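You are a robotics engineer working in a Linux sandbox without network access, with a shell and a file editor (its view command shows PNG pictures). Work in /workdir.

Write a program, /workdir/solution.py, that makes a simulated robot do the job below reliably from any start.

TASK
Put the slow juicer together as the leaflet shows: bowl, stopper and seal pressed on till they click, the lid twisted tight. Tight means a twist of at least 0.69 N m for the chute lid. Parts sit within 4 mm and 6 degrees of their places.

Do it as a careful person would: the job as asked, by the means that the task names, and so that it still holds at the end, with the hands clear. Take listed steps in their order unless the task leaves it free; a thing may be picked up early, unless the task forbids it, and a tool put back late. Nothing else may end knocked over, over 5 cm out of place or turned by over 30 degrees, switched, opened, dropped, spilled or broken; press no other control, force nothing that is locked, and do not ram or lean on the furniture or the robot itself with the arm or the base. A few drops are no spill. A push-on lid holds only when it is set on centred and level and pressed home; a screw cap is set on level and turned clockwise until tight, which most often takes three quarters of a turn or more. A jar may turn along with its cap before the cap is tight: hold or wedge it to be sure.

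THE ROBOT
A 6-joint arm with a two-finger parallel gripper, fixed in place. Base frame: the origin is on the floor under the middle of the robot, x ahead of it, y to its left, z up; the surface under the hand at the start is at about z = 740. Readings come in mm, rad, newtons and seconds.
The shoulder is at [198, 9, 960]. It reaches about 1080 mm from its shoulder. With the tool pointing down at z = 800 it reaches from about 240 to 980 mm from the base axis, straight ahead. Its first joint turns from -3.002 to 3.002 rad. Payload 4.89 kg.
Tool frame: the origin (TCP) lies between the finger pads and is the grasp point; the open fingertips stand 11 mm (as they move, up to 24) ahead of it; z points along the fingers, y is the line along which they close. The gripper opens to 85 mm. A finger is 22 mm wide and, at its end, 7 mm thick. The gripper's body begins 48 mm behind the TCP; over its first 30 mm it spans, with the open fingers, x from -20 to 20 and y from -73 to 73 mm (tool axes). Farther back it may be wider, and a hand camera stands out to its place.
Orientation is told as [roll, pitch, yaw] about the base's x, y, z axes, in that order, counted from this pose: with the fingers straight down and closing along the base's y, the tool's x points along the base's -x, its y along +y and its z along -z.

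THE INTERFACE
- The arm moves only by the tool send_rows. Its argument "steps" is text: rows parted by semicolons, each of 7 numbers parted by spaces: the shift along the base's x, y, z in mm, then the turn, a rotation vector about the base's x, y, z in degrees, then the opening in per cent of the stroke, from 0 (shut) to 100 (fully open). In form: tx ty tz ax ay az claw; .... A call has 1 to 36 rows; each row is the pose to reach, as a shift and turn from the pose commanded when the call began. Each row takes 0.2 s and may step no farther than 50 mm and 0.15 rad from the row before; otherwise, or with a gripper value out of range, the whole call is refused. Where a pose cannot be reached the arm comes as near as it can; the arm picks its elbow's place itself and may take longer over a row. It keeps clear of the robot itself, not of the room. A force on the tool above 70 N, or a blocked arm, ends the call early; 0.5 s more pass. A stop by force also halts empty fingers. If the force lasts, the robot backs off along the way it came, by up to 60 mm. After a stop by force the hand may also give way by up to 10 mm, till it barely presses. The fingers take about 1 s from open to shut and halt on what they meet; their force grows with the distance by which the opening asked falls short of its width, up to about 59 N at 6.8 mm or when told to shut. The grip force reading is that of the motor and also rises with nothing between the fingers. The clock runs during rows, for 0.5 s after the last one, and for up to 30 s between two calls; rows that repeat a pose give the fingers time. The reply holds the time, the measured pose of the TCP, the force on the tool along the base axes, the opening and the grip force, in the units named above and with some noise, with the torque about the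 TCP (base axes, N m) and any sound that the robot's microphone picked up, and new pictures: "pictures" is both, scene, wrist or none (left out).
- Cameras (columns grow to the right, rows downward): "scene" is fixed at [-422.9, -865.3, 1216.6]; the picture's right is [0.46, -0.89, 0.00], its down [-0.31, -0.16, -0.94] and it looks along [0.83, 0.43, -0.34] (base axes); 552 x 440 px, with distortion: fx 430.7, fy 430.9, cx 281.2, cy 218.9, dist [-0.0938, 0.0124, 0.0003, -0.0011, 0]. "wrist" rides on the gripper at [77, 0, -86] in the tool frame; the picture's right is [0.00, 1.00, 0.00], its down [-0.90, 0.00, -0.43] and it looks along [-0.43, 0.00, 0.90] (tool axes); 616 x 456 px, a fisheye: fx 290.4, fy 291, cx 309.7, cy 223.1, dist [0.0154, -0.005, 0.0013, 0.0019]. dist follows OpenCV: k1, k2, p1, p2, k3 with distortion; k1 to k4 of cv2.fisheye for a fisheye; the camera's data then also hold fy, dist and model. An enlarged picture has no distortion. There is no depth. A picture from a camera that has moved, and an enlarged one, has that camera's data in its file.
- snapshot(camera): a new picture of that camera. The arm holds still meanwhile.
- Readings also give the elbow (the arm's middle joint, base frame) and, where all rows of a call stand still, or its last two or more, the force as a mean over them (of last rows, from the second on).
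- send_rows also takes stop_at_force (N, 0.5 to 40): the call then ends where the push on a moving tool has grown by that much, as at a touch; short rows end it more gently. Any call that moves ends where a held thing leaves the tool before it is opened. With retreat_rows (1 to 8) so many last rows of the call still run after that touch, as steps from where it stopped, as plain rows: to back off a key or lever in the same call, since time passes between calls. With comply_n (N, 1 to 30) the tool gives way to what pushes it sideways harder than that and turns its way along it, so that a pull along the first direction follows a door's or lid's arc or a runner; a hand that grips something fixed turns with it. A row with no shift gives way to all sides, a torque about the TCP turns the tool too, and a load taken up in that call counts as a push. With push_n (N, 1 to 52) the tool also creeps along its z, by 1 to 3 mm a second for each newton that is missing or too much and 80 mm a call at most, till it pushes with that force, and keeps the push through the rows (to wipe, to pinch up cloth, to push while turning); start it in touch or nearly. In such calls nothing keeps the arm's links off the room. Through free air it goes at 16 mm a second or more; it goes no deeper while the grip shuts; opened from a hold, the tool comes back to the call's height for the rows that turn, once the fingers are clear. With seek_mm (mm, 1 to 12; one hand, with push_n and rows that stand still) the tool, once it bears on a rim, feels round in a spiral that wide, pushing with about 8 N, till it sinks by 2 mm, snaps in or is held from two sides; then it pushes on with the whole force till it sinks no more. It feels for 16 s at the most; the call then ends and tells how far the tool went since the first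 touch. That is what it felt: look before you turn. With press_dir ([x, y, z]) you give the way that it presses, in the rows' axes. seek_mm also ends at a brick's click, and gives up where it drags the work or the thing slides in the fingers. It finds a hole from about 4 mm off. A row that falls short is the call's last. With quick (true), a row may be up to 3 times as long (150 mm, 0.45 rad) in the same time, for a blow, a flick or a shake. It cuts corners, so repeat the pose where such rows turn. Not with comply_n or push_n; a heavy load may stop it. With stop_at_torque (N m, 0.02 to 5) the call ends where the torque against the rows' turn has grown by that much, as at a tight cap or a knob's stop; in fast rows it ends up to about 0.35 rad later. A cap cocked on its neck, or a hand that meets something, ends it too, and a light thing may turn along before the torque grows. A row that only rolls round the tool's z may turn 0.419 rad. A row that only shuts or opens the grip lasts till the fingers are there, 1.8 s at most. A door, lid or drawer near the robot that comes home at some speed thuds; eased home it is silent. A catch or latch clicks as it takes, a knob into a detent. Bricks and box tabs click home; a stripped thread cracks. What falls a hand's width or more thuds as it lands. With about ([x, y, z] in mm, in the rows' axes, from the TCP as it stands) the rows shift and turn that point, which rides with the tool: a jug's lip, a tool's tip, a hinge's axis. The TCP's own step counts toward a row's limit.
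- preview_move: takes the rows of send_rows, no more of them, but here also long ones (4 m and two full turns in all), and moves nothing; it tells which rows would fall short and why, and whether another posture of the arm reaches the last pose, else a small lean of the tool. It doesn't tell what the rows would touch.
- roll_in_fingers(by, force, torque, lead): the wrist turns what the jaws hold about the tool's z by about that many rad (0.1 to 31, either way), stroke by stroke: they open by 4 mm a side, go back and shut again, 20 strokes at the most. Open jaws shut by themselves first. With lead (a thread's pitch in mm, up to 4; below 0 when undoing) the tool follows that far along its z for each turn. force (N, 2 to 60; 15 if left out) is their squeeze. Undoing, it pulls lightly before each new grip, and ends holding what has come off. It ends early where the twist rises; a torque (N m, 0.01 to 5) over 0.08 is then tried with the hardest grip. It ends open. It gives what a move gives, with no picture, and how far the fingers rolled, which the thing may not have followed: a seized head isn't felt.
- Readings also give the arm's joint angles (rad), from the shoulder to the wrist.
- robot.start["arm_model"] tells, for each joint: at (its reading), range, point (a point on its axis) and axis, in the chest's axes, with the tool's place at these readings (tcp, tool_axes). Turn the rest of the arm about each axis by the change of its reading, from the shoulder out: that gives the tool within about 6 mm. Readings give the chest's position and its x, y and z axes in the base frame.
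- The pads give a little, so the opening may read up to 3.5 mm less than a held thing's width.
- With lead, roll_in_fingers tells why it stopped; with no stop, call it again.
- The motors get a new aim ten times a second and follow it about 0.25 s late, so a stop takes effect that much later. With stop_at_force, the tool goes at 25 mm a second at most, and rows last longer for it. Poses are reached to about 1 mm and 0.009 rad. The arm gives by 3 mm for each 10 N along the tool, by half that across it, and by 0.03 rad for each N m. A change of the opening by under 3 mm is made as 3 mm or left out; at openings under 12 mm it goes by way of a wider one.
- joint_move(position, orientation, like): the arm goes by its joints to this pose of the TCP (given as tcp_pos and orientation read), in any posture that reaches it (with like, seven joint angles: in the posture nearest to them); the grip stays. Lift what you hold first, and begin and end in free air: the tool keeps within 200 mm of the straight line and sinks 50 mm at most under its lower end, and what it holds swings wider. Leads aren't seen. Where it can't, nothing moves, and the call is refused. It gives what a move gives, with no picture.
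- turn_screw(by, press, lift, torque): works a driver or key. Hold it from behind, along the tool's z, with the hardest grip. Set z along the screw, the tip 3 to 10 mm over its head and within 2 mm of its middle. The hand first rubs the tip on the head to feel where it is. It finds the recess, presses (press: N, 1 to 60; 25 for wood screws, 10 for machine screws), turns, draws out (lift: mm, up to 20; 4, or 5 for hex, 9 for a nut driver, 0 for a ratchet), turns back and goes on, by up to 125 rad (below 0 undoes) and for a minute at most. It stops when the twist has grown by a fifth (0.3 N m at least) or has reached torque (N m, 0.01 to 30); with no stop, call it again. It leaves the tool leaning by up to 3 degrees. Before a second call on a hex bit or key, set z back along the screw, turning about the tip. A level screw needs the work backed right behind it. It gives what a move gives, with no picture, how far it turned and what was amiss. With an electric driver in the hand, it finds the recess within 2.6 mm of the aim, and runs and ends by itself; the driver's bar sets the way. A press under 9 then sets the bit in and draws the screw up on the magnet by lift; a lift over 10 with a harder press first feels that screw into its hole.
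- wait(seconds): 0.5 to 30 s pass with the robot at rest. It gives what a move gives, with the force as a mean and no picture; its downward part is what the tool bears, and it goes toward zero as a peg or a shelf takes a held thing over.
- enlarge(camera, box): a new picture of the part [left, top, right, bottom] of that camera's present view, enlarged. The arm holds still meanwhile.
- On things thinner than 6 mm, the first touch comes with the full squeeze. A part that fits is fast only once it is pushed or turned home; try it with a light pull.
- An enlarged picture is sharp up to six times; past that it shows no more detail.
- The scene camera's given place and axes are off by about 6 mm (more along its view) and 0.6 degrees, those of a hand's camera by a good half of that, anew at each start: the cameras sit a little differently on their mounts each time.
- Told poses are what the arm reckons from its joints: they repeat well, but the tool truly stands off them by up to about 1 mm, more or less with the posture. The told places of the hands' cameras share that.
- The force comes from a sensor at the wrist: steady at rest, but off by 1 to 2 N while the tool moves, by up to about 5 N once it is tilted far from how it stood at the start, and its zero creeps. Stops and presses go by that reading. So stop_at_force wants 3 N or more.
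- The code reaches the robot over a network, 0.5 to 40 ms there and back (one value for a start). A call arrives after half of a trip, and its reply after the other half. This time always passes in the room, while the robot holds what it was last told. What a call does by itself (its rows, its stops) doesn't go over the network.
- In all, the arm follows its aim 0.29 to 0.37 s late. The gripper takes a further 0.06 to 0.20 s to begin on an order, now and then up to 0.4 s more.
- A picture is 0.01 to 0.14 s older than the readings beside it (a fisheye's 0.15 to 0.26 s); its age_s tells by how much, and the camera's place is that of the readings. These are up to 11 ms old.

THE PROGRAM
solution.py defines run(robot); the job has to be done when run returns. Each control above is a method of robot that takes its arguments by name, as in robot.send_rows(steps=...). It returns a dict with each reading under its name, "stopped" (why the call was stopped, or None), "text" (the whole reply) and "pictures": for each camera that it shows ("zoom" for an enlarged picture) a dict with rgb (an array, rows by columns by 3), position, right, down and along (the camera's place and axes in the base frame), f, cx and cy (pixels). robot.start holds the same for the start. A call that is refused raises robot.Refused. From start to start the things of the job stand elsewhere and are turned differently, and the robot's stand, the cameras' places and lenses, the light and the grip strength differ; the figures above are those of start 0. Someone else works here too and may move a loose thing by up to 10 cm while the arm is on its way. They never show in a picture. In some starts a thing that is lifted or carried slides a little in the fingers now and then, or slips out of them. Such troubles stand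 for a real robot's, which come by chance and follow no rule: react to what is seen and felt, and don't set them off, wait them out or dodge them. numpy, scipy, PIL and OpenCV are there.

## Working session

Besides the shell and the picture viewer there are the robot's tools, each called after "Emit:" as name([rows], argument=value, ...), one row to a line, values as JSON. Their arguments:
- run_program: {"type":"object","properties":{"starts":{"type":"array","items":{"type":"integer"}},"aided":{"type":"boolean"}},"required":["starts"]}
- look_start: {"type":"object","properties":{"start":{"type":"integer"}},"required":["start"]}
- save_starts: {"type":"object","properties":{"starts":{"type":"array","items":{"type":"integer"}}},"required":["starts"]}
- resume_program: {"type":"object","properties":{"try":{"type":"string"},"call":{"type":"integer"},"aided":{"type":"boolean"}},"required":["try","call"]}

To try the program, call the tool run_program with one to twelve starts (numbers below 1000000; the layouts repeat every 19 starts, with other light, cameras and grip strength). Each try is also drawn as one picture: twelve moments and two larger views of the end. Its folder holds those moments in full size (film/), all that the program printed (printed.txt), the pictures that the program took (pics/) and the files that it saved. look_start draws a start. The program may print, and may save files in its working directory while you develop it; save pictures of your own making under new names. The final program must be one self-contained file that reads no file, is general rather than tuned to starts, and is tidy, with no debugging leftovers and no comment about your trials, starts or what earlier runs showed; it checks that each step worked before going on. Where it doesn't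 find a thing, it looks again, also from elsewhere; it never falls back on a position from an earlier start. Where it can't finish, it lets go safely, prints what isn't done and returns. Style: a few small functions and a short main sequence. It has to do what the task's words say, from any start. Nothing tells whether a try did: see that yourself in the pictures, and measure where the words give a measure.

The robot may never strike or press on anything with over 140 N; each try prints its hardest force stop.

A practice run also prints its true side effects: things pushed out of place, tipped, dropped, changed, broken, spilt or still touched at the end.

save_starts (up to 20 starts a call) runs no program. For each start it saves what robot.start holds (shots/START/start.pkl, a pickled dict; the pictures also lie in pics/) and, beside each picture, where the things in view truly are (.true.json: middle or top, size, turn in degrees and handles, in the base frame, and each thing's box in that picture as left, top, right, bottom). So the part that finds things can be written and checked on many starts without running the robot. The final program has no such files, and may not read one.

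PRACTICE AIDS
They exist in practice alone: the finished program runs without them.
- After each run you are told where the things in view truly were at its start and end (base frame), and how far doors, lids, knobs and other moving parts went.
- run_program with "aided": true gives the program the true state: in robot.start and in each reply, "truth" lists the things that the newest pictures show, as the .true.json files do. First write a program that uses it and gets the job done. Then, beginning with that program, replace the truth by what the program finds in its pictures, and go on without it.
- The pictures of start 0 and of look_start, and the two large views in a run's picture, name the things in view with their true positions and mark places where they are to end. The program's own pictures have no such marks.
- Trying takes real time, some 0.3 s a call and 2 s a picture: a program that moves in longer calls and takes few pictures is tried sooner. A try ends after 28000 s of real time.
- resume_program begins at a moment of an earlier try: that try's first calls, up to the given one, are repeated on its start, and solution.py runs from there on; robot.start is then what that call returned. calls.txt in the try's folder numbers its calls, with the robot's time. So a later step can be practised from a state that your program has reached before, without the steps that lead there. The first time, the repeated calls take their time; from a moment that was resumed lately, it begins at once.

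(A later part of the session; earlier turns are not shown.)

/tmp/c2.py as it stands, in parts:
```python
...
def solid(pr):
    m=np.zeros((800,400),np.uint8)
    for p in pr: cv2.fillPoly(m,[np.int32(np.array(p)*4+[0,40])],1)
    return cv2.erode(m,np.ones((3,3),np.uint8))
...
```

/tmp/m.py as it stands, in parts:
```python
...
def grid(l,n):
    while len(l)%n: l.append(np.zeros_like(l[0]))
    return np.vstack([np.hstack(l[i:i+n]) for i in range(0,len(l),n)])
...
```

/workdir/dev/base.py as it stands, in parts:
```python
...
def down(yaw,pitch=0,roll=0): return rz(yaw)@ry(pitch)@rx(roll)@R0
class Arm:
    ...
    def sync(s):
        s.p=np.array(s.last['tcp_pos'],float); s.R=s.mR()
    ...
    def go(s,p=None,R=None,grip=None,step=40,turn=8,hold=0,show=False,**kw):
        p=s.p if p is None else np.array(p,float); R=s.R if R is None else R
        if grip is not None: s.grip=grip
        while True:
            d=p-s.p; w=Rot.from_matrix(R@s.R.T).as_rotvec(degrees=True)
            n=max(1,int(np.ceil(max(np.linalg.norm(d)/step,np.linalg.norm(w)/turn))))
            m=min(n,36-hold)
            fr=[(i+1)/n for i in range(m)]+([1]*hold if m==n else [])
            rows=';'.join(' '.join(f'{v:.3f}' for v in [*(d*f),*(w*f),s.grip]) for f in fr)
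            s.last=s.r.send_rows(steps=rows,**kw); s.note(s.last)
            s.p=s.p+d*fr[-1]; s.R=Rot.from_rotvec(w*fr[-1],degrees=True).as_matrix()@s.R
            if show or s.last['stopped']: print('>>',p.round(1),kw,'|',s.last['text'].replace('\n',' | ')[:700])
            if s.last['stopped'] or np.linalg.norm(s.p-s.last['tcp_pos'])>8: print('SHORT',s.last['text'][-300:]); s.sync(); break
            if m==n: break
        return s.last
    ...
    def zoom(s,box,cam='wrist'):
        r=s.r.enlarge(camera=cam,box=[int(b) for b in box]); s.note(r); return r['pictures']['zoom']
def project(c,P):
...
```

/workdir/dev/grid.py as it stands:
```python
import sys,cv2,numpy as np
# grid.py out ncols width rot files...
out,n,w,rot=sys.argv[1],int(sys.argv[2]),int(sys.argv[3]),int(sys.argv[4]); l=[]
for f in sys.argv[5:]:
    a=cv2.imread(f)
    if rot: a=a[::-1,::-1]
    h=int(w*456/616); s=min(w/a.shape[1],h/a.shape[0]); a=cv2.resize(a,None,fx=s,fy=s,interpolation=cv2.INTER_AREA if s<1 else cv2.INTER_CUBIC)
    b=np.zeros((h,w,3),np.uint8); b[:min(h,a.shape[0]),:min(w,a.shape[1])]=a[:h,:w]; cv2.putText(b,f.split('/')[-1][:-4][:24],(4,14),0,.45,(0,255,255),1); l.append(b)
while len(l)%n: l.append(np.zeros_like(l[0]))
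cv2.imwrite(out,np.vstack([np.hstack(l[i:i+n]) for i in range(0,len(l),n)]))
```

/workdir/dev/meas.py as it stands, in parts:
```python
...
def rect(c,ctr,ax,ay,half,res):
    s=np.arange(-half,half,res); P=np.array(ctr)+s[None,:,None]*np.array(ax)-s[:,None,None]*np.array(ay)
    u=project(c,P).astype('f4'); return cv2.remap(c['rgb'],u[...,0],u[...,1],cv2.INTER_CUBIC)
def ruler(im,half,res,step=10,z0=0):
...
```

View /workdir/pics/g.png

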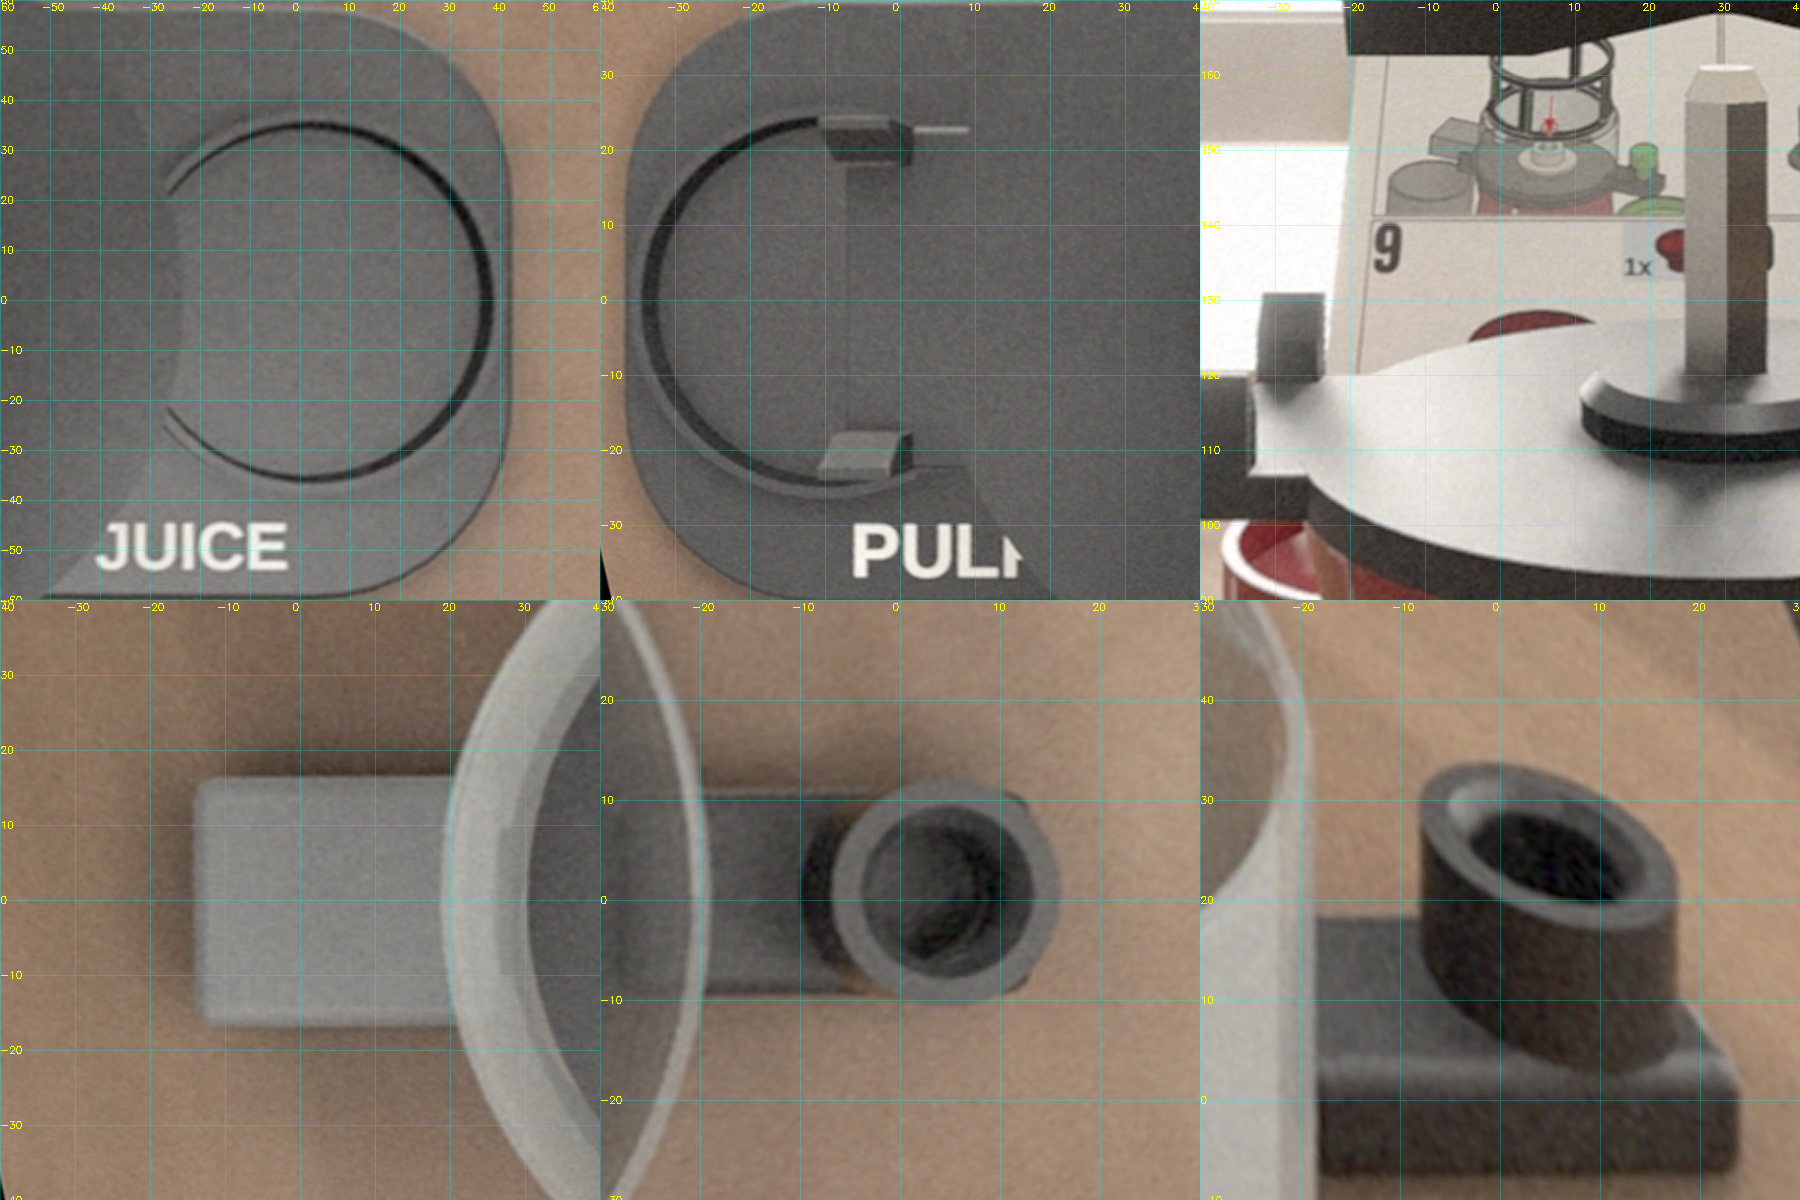

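```bash
cd /workdir
cat > dev/e1.py <<'E'
def run(robot):
    a=Arm(robot)
    S=np.array([130,-800,800.])
    a.go([*S[:2],1000],down(-45)); a.go([330,-650,900]);
    for i in range(4):
        c=a.zoom([200,100,400,300]); print(c['position'],c['along'],c['right'])
    r=robot.enlarge(camera='wrist',box=[200,100,400,300]); print(r.keys())
    for i in range(3):
        r=robot.wait(seconds=.5); print(r['tcp_pos'],r['orientation'],r['joint angles'],r['contact_force'],r['ft_torque'])
    r=robot.snapshot(camera='wrist'); print(r.keys())
    a.go([340,-630,790])
    for g in (100,80,50,26,0):
        a.go([340,-630,772],grip=g,hold=3)
        r=a.go([340,-630,735],stop_at_force=4,step=1.2)
        r2=robot.wait(seconds=.5)
        print(g,r['width'],r['tcp_pos'],r['contact_force'],r['stopped'],'|',r2['tcp_pos'],r2['contact_force'],r2['finger_force'])
        r3=robot.send_rows(steps=f'0 0 5 0 0 0 {g}; 0 0 5 0 0 0 {g}'); print('   up5',r3['tcp_pos'],r3['contact_force']); a.last=r3; a.sync()
    print(r['text'])
    out={}
    sc=robot.start['pictures']['scene']; az=np.degrees(np.arctan2(-630+825,340+310))
    for k,(yaw,g) in enumerate([(az+90,100),(az,100),(az,0)]):
        a.go([340,-630,1000]); a.go(R=down(yaw),grip=g,hold=6)
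        c=project(sc,a.p+[0,0,90]); out[k]=(a.p.copy(),yaw,a.zoom([c[0]-80,c[1]-80,c[0]+80,c[1]+80],'scene'))
    pickle.dump(out,open('hand.pkl','wb'))
E
cat dev/base.py dev/e1.py | sed "s/if show or s.last\['stopped'\]/if show/; s/print('SHORT',s.last\['text'\]\[-300:\]); //" > solution.py
```

```text
(no output)
```

Emit:
run_program(starts=[2])

```text
start 2: the program ran to its end; ended at 56 s after 41 calls; force stops 0; side effects: none; picture: runs/010_start2/film.png
truly, at the start (base frame, mm): juice beaker middle [171.0, -641.0, 775.0], turned 93.0 degrees; pulp cup middle [539.0, -252.0, 775.0], turned -158.0 degrees; froth sieve middle [266.0, -562.0, 754.0], turned -54.0 degrees; wiper frame middle [268.0, -738.0, 770.0], turned -13.0 degrees; strainer basket middle [437.0, -795.0, 776.0], turned -38.0 degrees; auger middle [476.0, -358.0, 770.0], turned -97.0 degrees; hopper middle [659.0, -614.0, 762.0], turned 95.0 degrees; pusher middle [580.0, -710.0, 785.0], turned 63.0 degrees; juicer bowl middle [703.0, -339.0, 766.0], turned -59.0 degrees; spout stopper middle [317.0, -442.0, 754.0], turned 47.0 degrees; shaft seal middle [393.0, -411.0, 747.0], turned -3.0 degrees; chute lid middle [891.0, -522.0, 789.0], turned -10.0 degrees; juicer motor middle [502.0, -544.0, 821.0], turned -135.0 degrees
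truly, at the end (base frame, mm): juice beaker middle [171.0, -641.0, 775.0], turned 93.0 degrees; pulp cup middle [539.0, -252.0, 775.0], turned -158.0 degrees; froth sieve middle [266.0, -562.0, 754.0], turned -54.0 degrees; wiper frame middle [268.0, -738.0, 770.0], turned -13.0 degrees; strainer basket middle [437.0, -795.0, 776.0], turned -38.0 degrees; auger middle [476.0, -358.0, 770.0], turned -97.0 degrees; hopper middle [659.0, -614.0, 762.0], turned 95.0 degrees; pusher middle [580.0, -710.0, 785.0], turned 63.0 degrees; juicer bowl middle [703.0, -339.0, 766.0], turned -59.0 degrees; spout stopper middle [317.0, -442.0, 754.0], turned 47.0 degrees; shaft seal middle [393.0, -411.0, 747.0], turned -3.0 degrees; chute lid middle [891.0, -522.0, 789.0], turned -10.0 degrees; juicer motor middle [502.0, -544.0, 821.0], turned -135.0 degrees; scrap tray middle [184.0, -898.0, 752.0], turned -135.0 degrees; leaflet middle [671.0, -855.0, 873.0], turned -135.0 degrees
 'pictures'])
[329.7, -650.1, 899.8] [-0.004, 0.002, -0.782] [-1.368, 0.593, 0.0, 1.426, 2.021, 1.574, -0.586] [-0.1, -1.1, -0.7] [0.15, -0.02, 0.0]
[329.7, -650.1, 899.9] [-0.004, 0.002, -0.782] [-1.368, 0.593, 0.0, 1.426, 2.021, 1.574, -0.586] [-0.3, -1.1, -0.4] [0.16, -0.05, 0.01]
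[329.7, -650.1, 899.9] [-0.004, 0.0, -0.782] [-1.368, 0.593, 0.0, 1.426, 2.021, 1.574, -0.586] [-0.3, -0.9, -0.5] [0.13, -0.05, 0.01]
dict_keys(['stopped', 'text', 'taken', 'pictures'])
100 85.2 [340.0, -630.3, 759.8] [-0.5, -0.9, 0.3] stopped in row 12: the force on the tool changed by as much as was asked; the commanded pose now lies on the row's line, as far along as the tool got | [340.1, -630.3, 759.8] [-0.6, -0.8, 0.0] 0.3
   up5 [340.0, -630.1, 764.8] [0.5, 0.1, 0.2]
80 68.3 [340.0, -630.4, 765.3] [0.6, -1.0, -0.1] stopped in row 8: the force on the tool changed by as much as was asked; the commanded pose now lies on the row's line, as far along as the tool got | [340.1, -630.4, 765.3] [0.7, -1.1, 0.0] 0.2
   up5 [339.9, -630.6, 770.7] [0.4, -1.1, -0.8]
50 42.3 [339.7, -629.3, 762.2] [0.5, -0.8, 0.6] stopped in row 11: the force on the tool changed by as much as was asked; the commanded pose now lies on the row's line, as far along as the tool got | [339.8, -629.3, 762.2] [0.9, -0.6, 0.0] 0.1
   up5 [339.6, -629.6, 767.2] [1.3, -0.3, -0.9]
26 22.4 [340.5, -629.6, 763.9] [-0.1, -0.9, 0.5] stopped in row 10: the force on the tool changed by as much as was asked; the commanded pose now lies on the row's line, as far along as the tool got | [340.5, -629.6, 763.9] [0.1, -1.2, 0.2] 0.1
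   up5 [340.7, -629.9, 769.0] [0.0, -0.7, -0.7]
0 0.0 [339.6, -630.1, 763.6] [0.0, -0.5, 0.9] stopped in row 9: the force on the tool changed by as much as was asked; the commanded pose now lies on the row's line, as far along as the tool got | [339.7, -630.2, 763.6] [-0.3, -0.4, 0.6] 40.4
   up5 [339.8, -630.1, 769.1] [0.3, -1.1, -0.3]
t: 38.7
tcp_pos: [339.6, -630.1, 763.6]
orientation: [-0.003, 0.0, -0.782]
contact_force: [0.0, -0.5, 0.9]
ft_torque: [0.07, 0.01, 0.01]
width: 0.0
finger_force: 40.1
joint angles: [-1.347, 0.747, 0.0, 1.573, 2.32, 1.574, -0.565]
elbow: [131.0, -279.9, 1271.9]
joints allow a turn about the tool's z of: [3.491, -2.443]
chest position: [0.1, -0.1, 960.0]
chest axes: [[1.0, 0.0, 0.0], [0.0, 1.0, 0.0], [0.0, 0.0, 1.0]]
stopped in row 9: the force on the tool changed by as much as was asked; the commanded pose now lies on the row's line, as far along as the tool got
```

```bash
cd /workdir; head -6 runs/010_start2/printed.txt; cat > /tmp/v.py <<'E'
import sys; sys.path.insert(0,'/workdir/dev')
from meas import *
o=pickle.load(open('runs/010_start2/hand.pkl','rb')); l=[]
for k,(p,yaw,c) in o.items():
    d=p-c['position']; d[2]=0; d/=np.linalg.norm(d); ax=np.cross(d,[0,0,1])
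    l.append(ruler(rect(c,p+[0,0,100],ax,[0,0,1],140,.5),140,.5,20,100))
cv2.imwrite('pics/g.png',np.hstack(l))
E
python3 /tmp/v.py
```

```text
[ 275.6 -595.9  985.8] [ 0.3018 -0.306  -0.903 ] [ 0.7047  0.7095 -0.005 ]
[ 275.5 -596.   985.9] [ 0.302  -0.3059 -0.9029] [ 0.7047  0.7095 -0.0048]
[ 275.3 -596.   985.9] [ 0.3022 -0.3058 -0.9029] [ 0.7047  0.7095 -0.0045]
[ 275.2 -596.1  986. ] [ 0.3025 -0.3056 -0.9028] [ 0.7047  0.7095 -0.0042]
dict_keys(['stopped', 'text', '2.78 times; it has an f, cx and cy of its own', 'pictures'])
[329.7, -650.1, 899.8] [-0.004, 0.002, -0.782] [-1.368, 0.593, 0.0, 1.426, 2.021, 1.574, -0.586] [-0.1, -1.1, -0.7] [0.15, -0.02, 0.0]
```

View /workdir/pics/g.png

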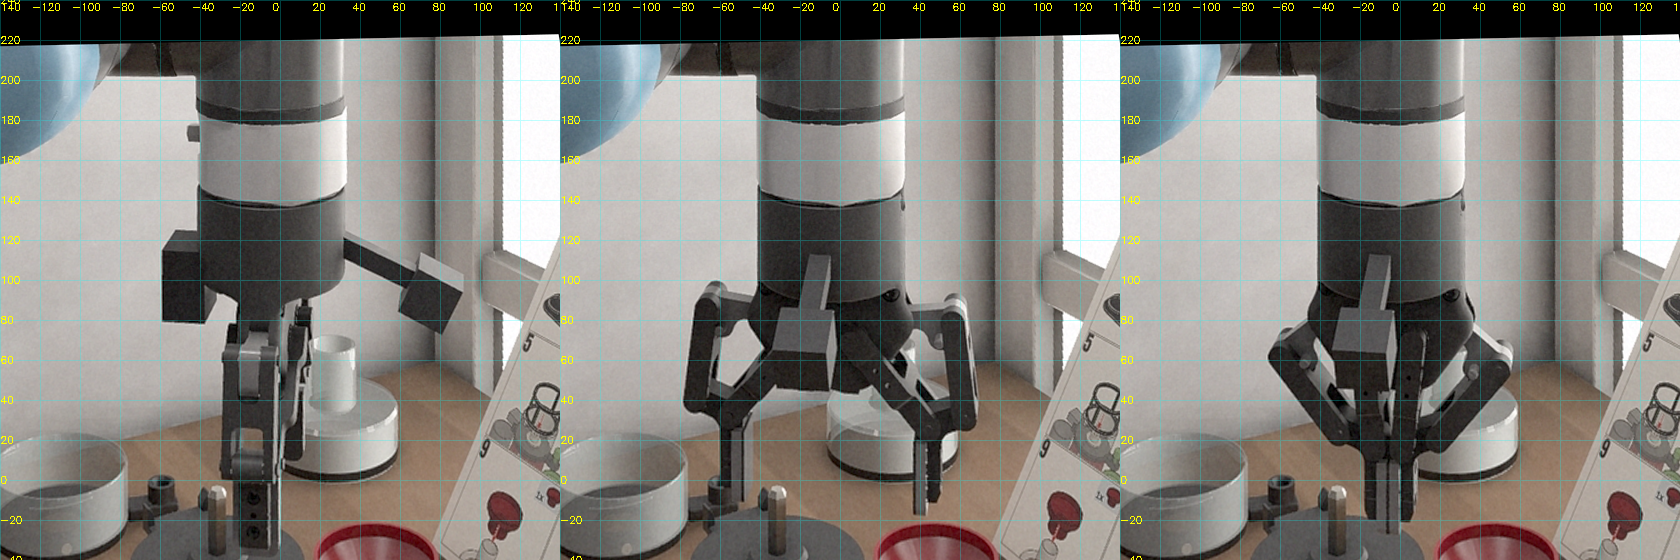

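```bash
cd /workdir
mkdir -p src; cat > build.sh <<'E'
#!/bin/bash
cd /workdir; cat src/[1-9]*.py "$@" > solution.py; python3 -m py_compile solution.py
E
chmod +x build.sh
cat > src/1_vision.py <<'E'
"""Assembles the slow juicer in the order of its leaflet.

Every part is found, and measured again in the fingers, by fitting its known
outline to enlarged pictures of the hand camera. Lengths are in mm, angles in
degrees, poses are 4 x 4 matrices.
"""
import itertools
from dataclasses import dataclass

import cv2
import numpy as np
from scipy.optimize import least_squares
from scipy.spatial.transform import Rotation

TABLE = 740.0
X, Y, Z = np.eye(3)


# ---------------------------------------------------------------- geometry

def shift(x=0.0, y=0.0, z=0.0):
    pose = np.eye(4)
    pose[:3, 3] = x, y, z
    return pose


def turn(vector):
    """The pose that turns by a rotation vector given in degrees."""
    pose = np.eye(4)
    pose[:3, :3] = cv2.Rodrigues(np.radians(np.asarray(vector, float)))[0]
    return pose


def turn_of(pose):
    return Rotation.from_matrix(pose[:3, :3]).as_rotvec(degrees=True)


def nudge(six):
    return shift(*six[:3]) @ turn(six[3:])


def carry(pose, points):
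    return points @ pose[:3, :3].T + pose[:3, 3]


def unit(vectors):
    return vectors / (np.linalg.norm(vectors, axis=-1, keepdims=True) + 1e-9)


def heading(vector):
    return np.degrees(np.arctan2(vector[1], vector[0]))


def angle_between(a, b):
    return np.degrees(np.arccos(np.clip(unit(a) @ unit(b), -1, 1)))


def wrap(angle):
    return (angle + 180) % 360 - 180


def grid(*axes):
    return np.stack(np.meshgrid(*axes, indexing="ij"), -1).reshape(-1, len(axes))


def span(half, step):
    return np.arange(-int(half / step), int(half / step) + 1) * step


inv, norm = np.linalg.inv, np.linalg.norm


# ------------------------------------------------------------------ shapes

def ring(radius, z, x=0.0, y=0.0, arc=(0, 360)):
    """Points on a level circle, each with its tangent (n x 6)."""
    count = max(8, int((12 + radius) * (arc[1] - arc[0]) / 360))
    a = np.radians(np.linspace(*arc, count, endpoint=False) + 1)
    return np.c_[x + radius * np.cos(a), y + radius * np.sin(a), z + 0 * a,
                 -np.sin(a), np.cos(a), 0 * a]


def line(a, b):
    """Points on a straight edge, each with its tangent (n x 6)."""
    a, b = np.array(a, float), np.array(b, float)
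    count = max(2, int(norm(b - a) / 3.5))
    steps = (np.arange(count)[:, None] + 0.5) / count
    return np.c_[a + steps * (b - a), np.tile(unit(b - a), (count, 1))]


class Shape:
    """A turned body, given as coloured (radius, height) outlines, with further edges."""

    def __init__(self, *outlines, extra=()):
        self.solid = np.zeros((700, 300), np.uint8)
        self.sides, self.patches, corners = [], [], {}
        for colour, numbers in outlines:
            outline = np.reshape(numbers, (-1, 2)).astype(float)
            if colour != "clear":
                cv2.fillPoly(self.solid, [np.int32(outline * 4 + [0, 8])], 1)
            for a, b in zip(outline, np.roll(outline, -1, axis=0)):
                if a[0] > 0:
                    corners[tuple(a)] = ring(*a)
                if abs(b[1] - a[1]) > 5 and min(a[0], b[0]) > 0:
                    self.sides.append((a, b))
                if norm(b - a) > 3.5 and max(a[0], b[0]) > 0:
                    self.patches.append((colour, ring(*(a + b) / 2)[::3, :3]))
        self.solid = cv2.erode(self.solid, np.ones((3, 3), np.uint8))
        self.keyed = len(extra) > 0
        self.rims = np.vstack([*corners.values(), *extra])
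        self.radius, self.height = np.max(list(corners), axis=0)
        self.hull = np.vstack([self.rims[::4, :3], ring(self.radius, 0)[::4, :3]])

    def shows(self, points, eye):
        """Which of these points the body itself does not hide from the eye."""
        depth = np.geomspace(0.6, 2.2 * max(self.radius, self.height / 2), 110)
        ray = points[:, None] + unit(eye - points)[:, None] * depth[:, None]
        rows = np.clip(ray[..., 2] * 4 + 8, 0, 699).astype(int)
        cols = np.clip(np.hypot(ray[..., 0], ray[..., 1]) * 4, 0, 299).astype(int)
        return ~self.solid[rows, cols].any(axis=1)

    def edges(self, eye):
        """The rims and silhouettes that are seen from the eye."""
        found = [self.rims]
        for (r0, z0), (r1, z1) in self.sides:
            cosine = (r0 + (r1 - r0) / (z1 - z0) * (eye[2] - z0)) / (np.hypot(*eye[:2]) + 1e-6)
            for sign in (1, -1) if abs(cosine) < 0.9 else ():
                a = np.arctan2(eye[1], eye[0]) + sign * np.arccos(cosine)
                way = np.array([np.cos(a), np.sin(a), 0])
                found.append(line(r0 * way + z0 * Z, r1 * way + z1 * Z))
        found = np.vstack(found)
        return found[self.shows(found[:, :3], eye)]


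def mat_edges():
    for s in (1, -1):
        yield ring(35.6, 13, s * 100, arc=(90 - s * 90 - 110, 90 - s * 90 + 110))
        for t in (1, -1):
            start = {(1, 1): 0, (-1, 1): 90, (-1, -1): 180, (1, -1): 270}[s, t]
            yield ring(40, 6, s * 103, t * 20, arc=(start, start + 90))
            yield line((s * 20, t * 60, 6), (s * 103, t * 60, 6))
        yield line((s * 143, -20, 6), (s * 143, 20, 6))


def bowl_edges():
    yield from (ring(11.2, 26, 84.5), ring(8.7, 26, 84.5), line((-94, -15, 21), (-94, 15, 21)))
    for s in (1, -1):
        yield from (line((-92, s * 17, 21), (-60, s * 17, 21)), line((60, s * 10, 9), (76, s * 10, 9)))


TUMBLER = [0, 0, 32.8, 0, 33.7, 70, 30.8, 70, 29.8, 4, 0, 4]
MOTOR_BODY = [("red", [0, 8, 57.8, 8, 51, 90, 55, 108, 0, 108]),
              ("dark", [0, 108, 55.9, 108, 55.9, 114, 19.4, 114, 19.4, 117, 17, 121, 0, 121])]
SHAPES = {
    "body": Shape(*MOTOR_BODY),
    "motor": Shape(*MOTOR_BODY, extra=list(mat_edges())),
    "cup": Shape(("grey", TUMBLER)),
    "beaker": Shape(("clear", TUMBLER)),
    "sieve": Shape(("green", [24.5, 0, 27, 0, 29.5, 14, 34.9, 14, 34.9, 28, 31.8, 28, 31.8, 17.5,
                              26.8, 14, 24.5, 3]), ("grey", [0, 0, 24.5, 0, 24.5, 3, 0, 3])),
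    "bowl": Shape(("dark", [20, 0, 55.9, 0, 55.9, 6, 20, 6]),
                  ("clear", [52.9, 6, 55.9, 6, 55.9, 52, 52.9, 52]), extra=list(bowl_edges())),
    "seal": Shape(("white", [7, 0, 24, 0, 24, 3, 13, 3, 13, 14, 7, 14])),
    "stopper": Shape(("green", [0, 0, 5.2, 0, 6.4, 2, 6.4, 14, 10.9, 14, 10.9, 28, 0, 28])),
    "frame": Shape(("dark", [47.3, 52, 51.6, 52, 51.6, 60, 47.3, 60]),
                   ("dark", [43.7, 0, 51.6, 0, 51.6, 6, 43.7, 6])),
    "basket": Shape(("brown", [41.6, 57, 44.7, 57, 44.7, 73, 41.6, 73]),
                    ("grey", [32.7, 5, 35.4, 5, 44.7, 57, 41.6, 57]),
                    ("brown", [24.9, 0, 35.4, 0, 35.4, 5, 24.9, 5])),
    "auger": Shape(("brown", [0, 0, 26, 0, 13.9, 44.4, 0, 44.4]),
                   ("steel", [0, 44.4, 6.9, 44.4, 6.9, 59.6, 0, 59.6])),
    "lid": Shape(("dark", [57, 0, 60.2, 0, 60.2, 7.5, 57, 7.5]),
                 ("clear", [57, 7.5, 60.2, 7.5, 60.2, 40, 58, 44, 22, 44, 22, 97, 19, 97, 19, 41,
                            57, 41])),
    "hopper": Shape(("red", [23, 0, 26, 0, 26, 14, 29, 15, 45.8, 34.3, 45.8, 44, 42.7, 44,
                             42.7, 34.3, 25, 16.3, 19, 16.3, 19, 14, 23, 14])),
    "pusher": Shape(("dark", [0, 0, 18, 0, 18, 50, 23.4, 50, 23.4, 54, 11, 54, 11, 78, 13.8, 78,
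                              13.8, 88, 0, 90])),
}


# ---------------------------------------------------------------- pictures

def camera_pose(picture):
    pose = shift(*picture["position"])
    pose[:3, :3] = Rotation.from_matrix(
        np.c_[picture["right"], picture["down"], picture["along"]]).as_matrix()
    return pose


def to_pixels(lens, points):
    """Projects points given in the camera's frame."""
    xy, z = points[..., :2], points[..., 2:]
    if lens.get("model") == "fisheye":
        r = norm(xy, axis=-1, keepdims=True) + 1e-6
        a = np.arctan2(r, z)
        xy = xy / r * a * np.polyval([*lens["dist"][::-1], 1], a * a)
    else:
        xy = xy / np.maximum(z, 1)
        if lens.get("model") == "radial":
            r2 = np.minimum((xy * xy).sum(-1, keepdims=True), 2)
            xy = xy * (1 + lens["dist"][0] * r2 + lens["dist"][1] * r2 * r2)
    return xy * [lens["f"], lens.get("fy", lens["f"])] + [lens["cx"], lens["cy"]]


def sample(image, pixels, border=cv2.BORDER_CONSTANT):
    where = np.ascontiguousarray(pixels, np.float32)
    return np.concatenate([cv2.remap(image, where[i:i + 30000], None, cv2.INTER_LINEAR,
                                     borderMode=border) for i in range(0, len(where), 30000)])


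class View:
    """A picture with its camera; `hand` is the tool's pose and opening at that time."""

    def __init__(self, picture, correction=np.eye(4), hand=None):
        self.lens, self.hand = picture, hand
        self.pose = camera_pose(picture) @ correction
        self.size = np.array(picture["rgb"].shape[1::-1])
        self.tone = cv2.GaussianBlur(np.sqrt(picture["rgb"].astype(np.float32)), (0, 0), 1.1)
        dx, dy = (cv2.Sobel(self.tone, -1, i, 1 - i) / 8 for i in (1, 0))
        power = (dx * dx + dy * dy).sum(-1)
        self.noise = max(np.sqrt(np.percentile(power, 40)), 0.015)
        self.slant = np.dstack([(dx * dx - dy * dy).sum(-1), 2 * (dx * dy).sum(-1)])
        self.slant /= (power + (3 * self.noise) ** 2)[..., None]

    def pixels(self, points):
        return to_pixels(self.lens, carry(inv(self.pose), points))

    def scale(self, point):
        """Pixels to the mm at this point."""
        return self.lens["f"] / norm(point - self.pose[:3, 3])

    def shows(self, points):
        """Which points lie inside the picture and not behind the hand."""
        pixels = self.pixels(points)
        inside = ((pixels > 3) & (pixels < self.size - 4)).all(axis=1)
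        if self.hand is None:
            return inside
        tool, width = self.hand
        steps = np.linspace(0, 1, 40)[:, None, None]
        eye, ends = carry(inv(tool), self.pose[:3, 3]), carry(inv(tool), points)
        ends = eye + (ends - eye) * np.minimum(1, 115 / np.maximum(ends[:, 2:] - eye[2], 1))
        x, y, z = np.abs(eye + steps * (ends - eye) + 200 * Z).transpose(2, 0, 1)
        back = 200 + tip_reach(width) - z
        finger = (back > -2) & (x < 13) & (y > width / 2 - 1.5) & (y < width / 2 + 10)
        links = (back > 36) & (x < 21) & (y < 75) & (y > width / 2 - 0.7 * (back - 34))
        return inside & ~(finger | links | ((z < 153) & (x < 22) & (y < 75))).any(axis=0)

    def edges(self, shape, pose):
        edges = shape.edges(carry(inv(pose), self.pose[:3, 3]))
        return edges[self.shows(carry(pose, edges[:, :3]))]

    def normals(self, edges, pose):
        pixels = self.pixels(carry(pose, edges[:, :3]))
        along = unit(self.pixels(carry(pose, edges[:, :3] + 0.1 * edges[:, 3:])) - pixels)
        return pixels, along[:, ::-1] * [-1, 1]

    def agreement(self, edges, poses, blur):
        """For each pose, how well the picture's edges run along the shape's (up to 1)."""
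        if len(edges) < 12:
            return np.zeros(len(poses))
        sigma = blur * self.scale(poses[0, :3, 3])
        slant = cv2.GaussianBlur(self.slant, (0, 0), sigma) if sigma > 0.6 else self.slant
        n = self.normals(edges, poses[len(poses) // 2])[1]
        wanted = np.c_[n[:, 0] ** 2 - n[:, 1] ** 2, 2 * n[:, 0] * n[:, 1]]
        local = (inv(self.pose) @ poses).astype(np.float32)
        points = edges[:, :3].astype(np.float32) @ local[:, :3, :3].transpose(0, 2, 1)
        seen = sample(slant, to_pixels(self.lens, points + local[:, None, :3, 3]))
        return (seen * wanted).sum(-1).mean(-1)

    def match(self, edges, pose, reach):
        """The picture's edge within `reach` mm of each model point: where, and how trusty."""
        pixels, normals = self.normals(edges, pose)
        scale = self.scale(carry(pose, edges[:, :3]).mean(axis=0))
        steps = span(max(2.0, reach * scale) + 1, 0.5)
        across = pixels[:, None] + steps[:, None] * normals[:, None]
        along = (normals[:, ::-1] * [-1, 1])[:, None]
        tone = sum(sample(self.tone, across + k * along, cv2.BORDER_REPLICATE) for k in (-3, -1, 1, 3))
        slope, steps = norm(tone[:, 2:] - tone[:, :-2], axis=2) / 4, steps[1:-1]
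        best = (slope * (1 - 0.5 * (steps / steps[-1]) ** 2))[:, 1:-1].argmax(axis=1) + 1
        a, b, c = (slope[np.arange(len(best)), best + k] for k in (-1, 0, 1))
        offset = steps[best] + 0.25 * np.clip((c - a) / (2 * b - a - c + 1e-6), -2, 2)
        trust = (b >= np.maximum(a, c)) * b ** 2 / (b ** 2 + (4 * self.noise) ** 2)
        return pixels + offset[:, None] * normals, normals * (trust / scale)[:, None]

    def colours(self, shape, pose):
        """The colours seen where the shape's surfaces should be, by the surfaces' colour."""
        eye, seen = carry(inv(pose), self.pose[:3, 3]), {}
        for colour, points in shape.patches:
            points = carry(pose, points[shape.shows(points, eye)])
            points = points[self.shows(points)]
            if len(points):
                seen.setdefault(colour, []).extend(sample(self.tone, self.pixels(points)[None])[0] ** 2)
        return {colour: np.array(values) + 2 for colour, values in seen.items()}


def tip_reach(width):
    """How far the fingertips stand ahead of the TCP at this opening."""
    return np.interp(width, [0, 22, 42, 68, 85], [23.6, 23.9, 22.2, 17, 11])


def best_of(view, shape, poses, blur):
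    """Of these poses, the one that agrees best with the picture."""
    edges = view.edges(shape, poses[len(poses) // 2])
    edges = edges[::1 + len(edges) * len(poses) // 1500000]
    return poses[view.agreement(edges, poses, blur).argmax()]


def slid(pose, offsets):
    """The pose shifted by each of these level offsets."""
    poses = np.tile(pose, (len(offsets), 1, 1))
    poses[:, :2, 3] += offsets
    return poses


def refine(views, shape, pose, slack, reaches=(1.6, 0.9, 0.6, 0.6), axes=None):
    """Fits the pose to the views' edges; `slack` is its freedom along and about `axes`."""
    axes = shift(*pose[:3, 3]) if axes is None else axes
    inner, slack, x = inv(axes) @ pose, np.array(slack, float), np.zeros(6)
    for reach in reaches:
        seen = [(view, view.edges(shape, pose)) for view in views]
        seen = [(v, e[:, :3], *v.match(e, pose, reach)) for v, e in seen if len(e) >= 12]

        def misses(x):
            trial = axes @ nudge(x * slack) @ inner
            return np.concatenate([((v.pixels(carry(trial, points)) - found) * weight).sum(axis=1)
                                   for v, points, found, weight in seen] + [0.2 * x])
        x = least_squares(misses, x, loss="cauchy", f_scale=reach / 3, max_nfev=12).x
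        pose = axes @ nudge(x * slack) @ inner
    return pose
E
cat > dev/viz.py <<'E'
import sys,pickle,json,glob,time,os; sys.path.insert(0,'/workdir')
import numpy as np,cv2
exec(''.join(open(f).read() for f in sorted(glob.glob('/workdir/src/[1-9]*.py'))))
def draw(view,items,size=None,text=None,rot=False):
    im=(255*(view.lens['rgb']/255.)**.7).astype(np.uint8)[:,:,::-1].copy()
    for name,pose in items:
        e=view.edges(SHAPES[name],pose)
        for u in view.pixels(carry(pose,e[:,:3])): cv2.circle(im,np.int32(u.round()),1,(255,255,0),-1)
    if rot: im=im[::-1,::-1].copy()
    if size: im=cv2.resize(im,(size,size),interpolation=cv2.INTER_AREA)
    if text: cv2.putText(im,text,(3,14),0,.45,(0,255,255),1)
    return im
def sheet(l,n,out='/workdir/pics/g.png'):
    l=list(l)
    while len(l)%n: l.append(np.zeros_like(l[0]))
    cv2.imwrite(out,np.vstack([np.hstack(l[i:i+n]) for i in range(0,len(l),n)]))
def truth(i):
    T={}
    for f in glob.glob(f'/workdir/shots/{i}/pics/*.true.json'):
        for t in json.load(open(f))['things']:
            if t['name'].startswith(('chute','juice','pulp','froth','wiper','strainer','auger','hopper','pusher','spout','shaft')): T[t['name'].split()[-1]]=t
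    return T
E
cat > /tmp/t.py <<'E'
exec(open('/workdir/dev/viz.py').read())
l=[]
for i in range(19):
    s=pickle.load(open(f'shots/{i}/start.pkl','rb')); v=View(s['pictures']['scene'])
    t0=time.time()
    rgb=v.tone**2+2; red=(rgb[...,0]>2.5*rgb[...,1]).astype(np.float32); dark=(rgb[...,0]<1.3*rgb[...,2]).astype(np.float32)
    G=grid(span(1100,8),span(1100,8)); G=np.c_[G,np.full(len(G),TABLE)]
    sc=0
    for z in(35,60,85):
        for side in (-40,0,40):
            sc=sc+sample(red,v.pixels(G+z*Z+side*v.pose[:3,0]-25*unit(v.pose[:3,2]*[1,1,0]))[:,None])[:,0]/9
    top=sum(sample(dark,v.pixels(G+114*Z+side*v.pose[:3,0])[:,None])[:,0]/2 for side in (-35,35))
    C=G[(sc>.7)&(top>.5)]
    P=best_of(v,SHAPES['body'],slid(shift(z=TABLE),C[:,:2]),3)
    print(i,len(C),C[:,:2].std(0).round(),P[:2,3].round(),truth(i).get('motor',{}).get('centre'),round(time.time()-t0,2))
    l.append(cv2.resize(draw(v,[('body',P)])[150:350,180:400],None,fx=1.2,fy=1.2))
sheet(l,7)
E
python3 /tmp/t.py
```

```text
0 30 [26. 17.] [ 384. -512.] None 0.1
1 17 [15.  9.] [ 544. -448.] None 0.08
2 20 [15.  8.] [ 504. -536.] [502.0, -544.0, 821.0] 0.08
3 28 [11. 19.] [784. -40.] None 0.08
4 52 [28. 22.] [ 584. -472.] None 0.09
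5 18 [14.  7.] [ 560. -472.] [573.0, -474.0, 821.0] 0.08
6 38 [26.  8.] [ 520. -552.] [502.0, -544.0, 821.0] 0.08
7 47 [28. 17.] [ 504. -544.] None 0.08
8 45 [22. 15.] [ 536. -360.] None 0.08
9 33 [19. 10.] [ 376. -456.] [361.0, -474.0, 821.0] 0.08
10 49 [22. 13.] [ 480. -424.] None 0.08
11 26 [19.  8.] [ 552. -360.] None 0.1
12 16 [13.  6.] [ 504. -464.] None 0.08
13 23 [16. 10.] [ 608. -504.] None 0.08
14 27 [20. 13.] [ 472. -512.] None 0.08
15 25 [21.  8.] [ 528. -448.] None 0.08
16 24 [15.  9.] [ 592. -544.] None 0.08
17 25 [16.  9.] [ 456. -472.] [431.0, -474.0, 821.0] 0.08
18 93 [29. 19.] [ 480. -408.] None 0.08
```

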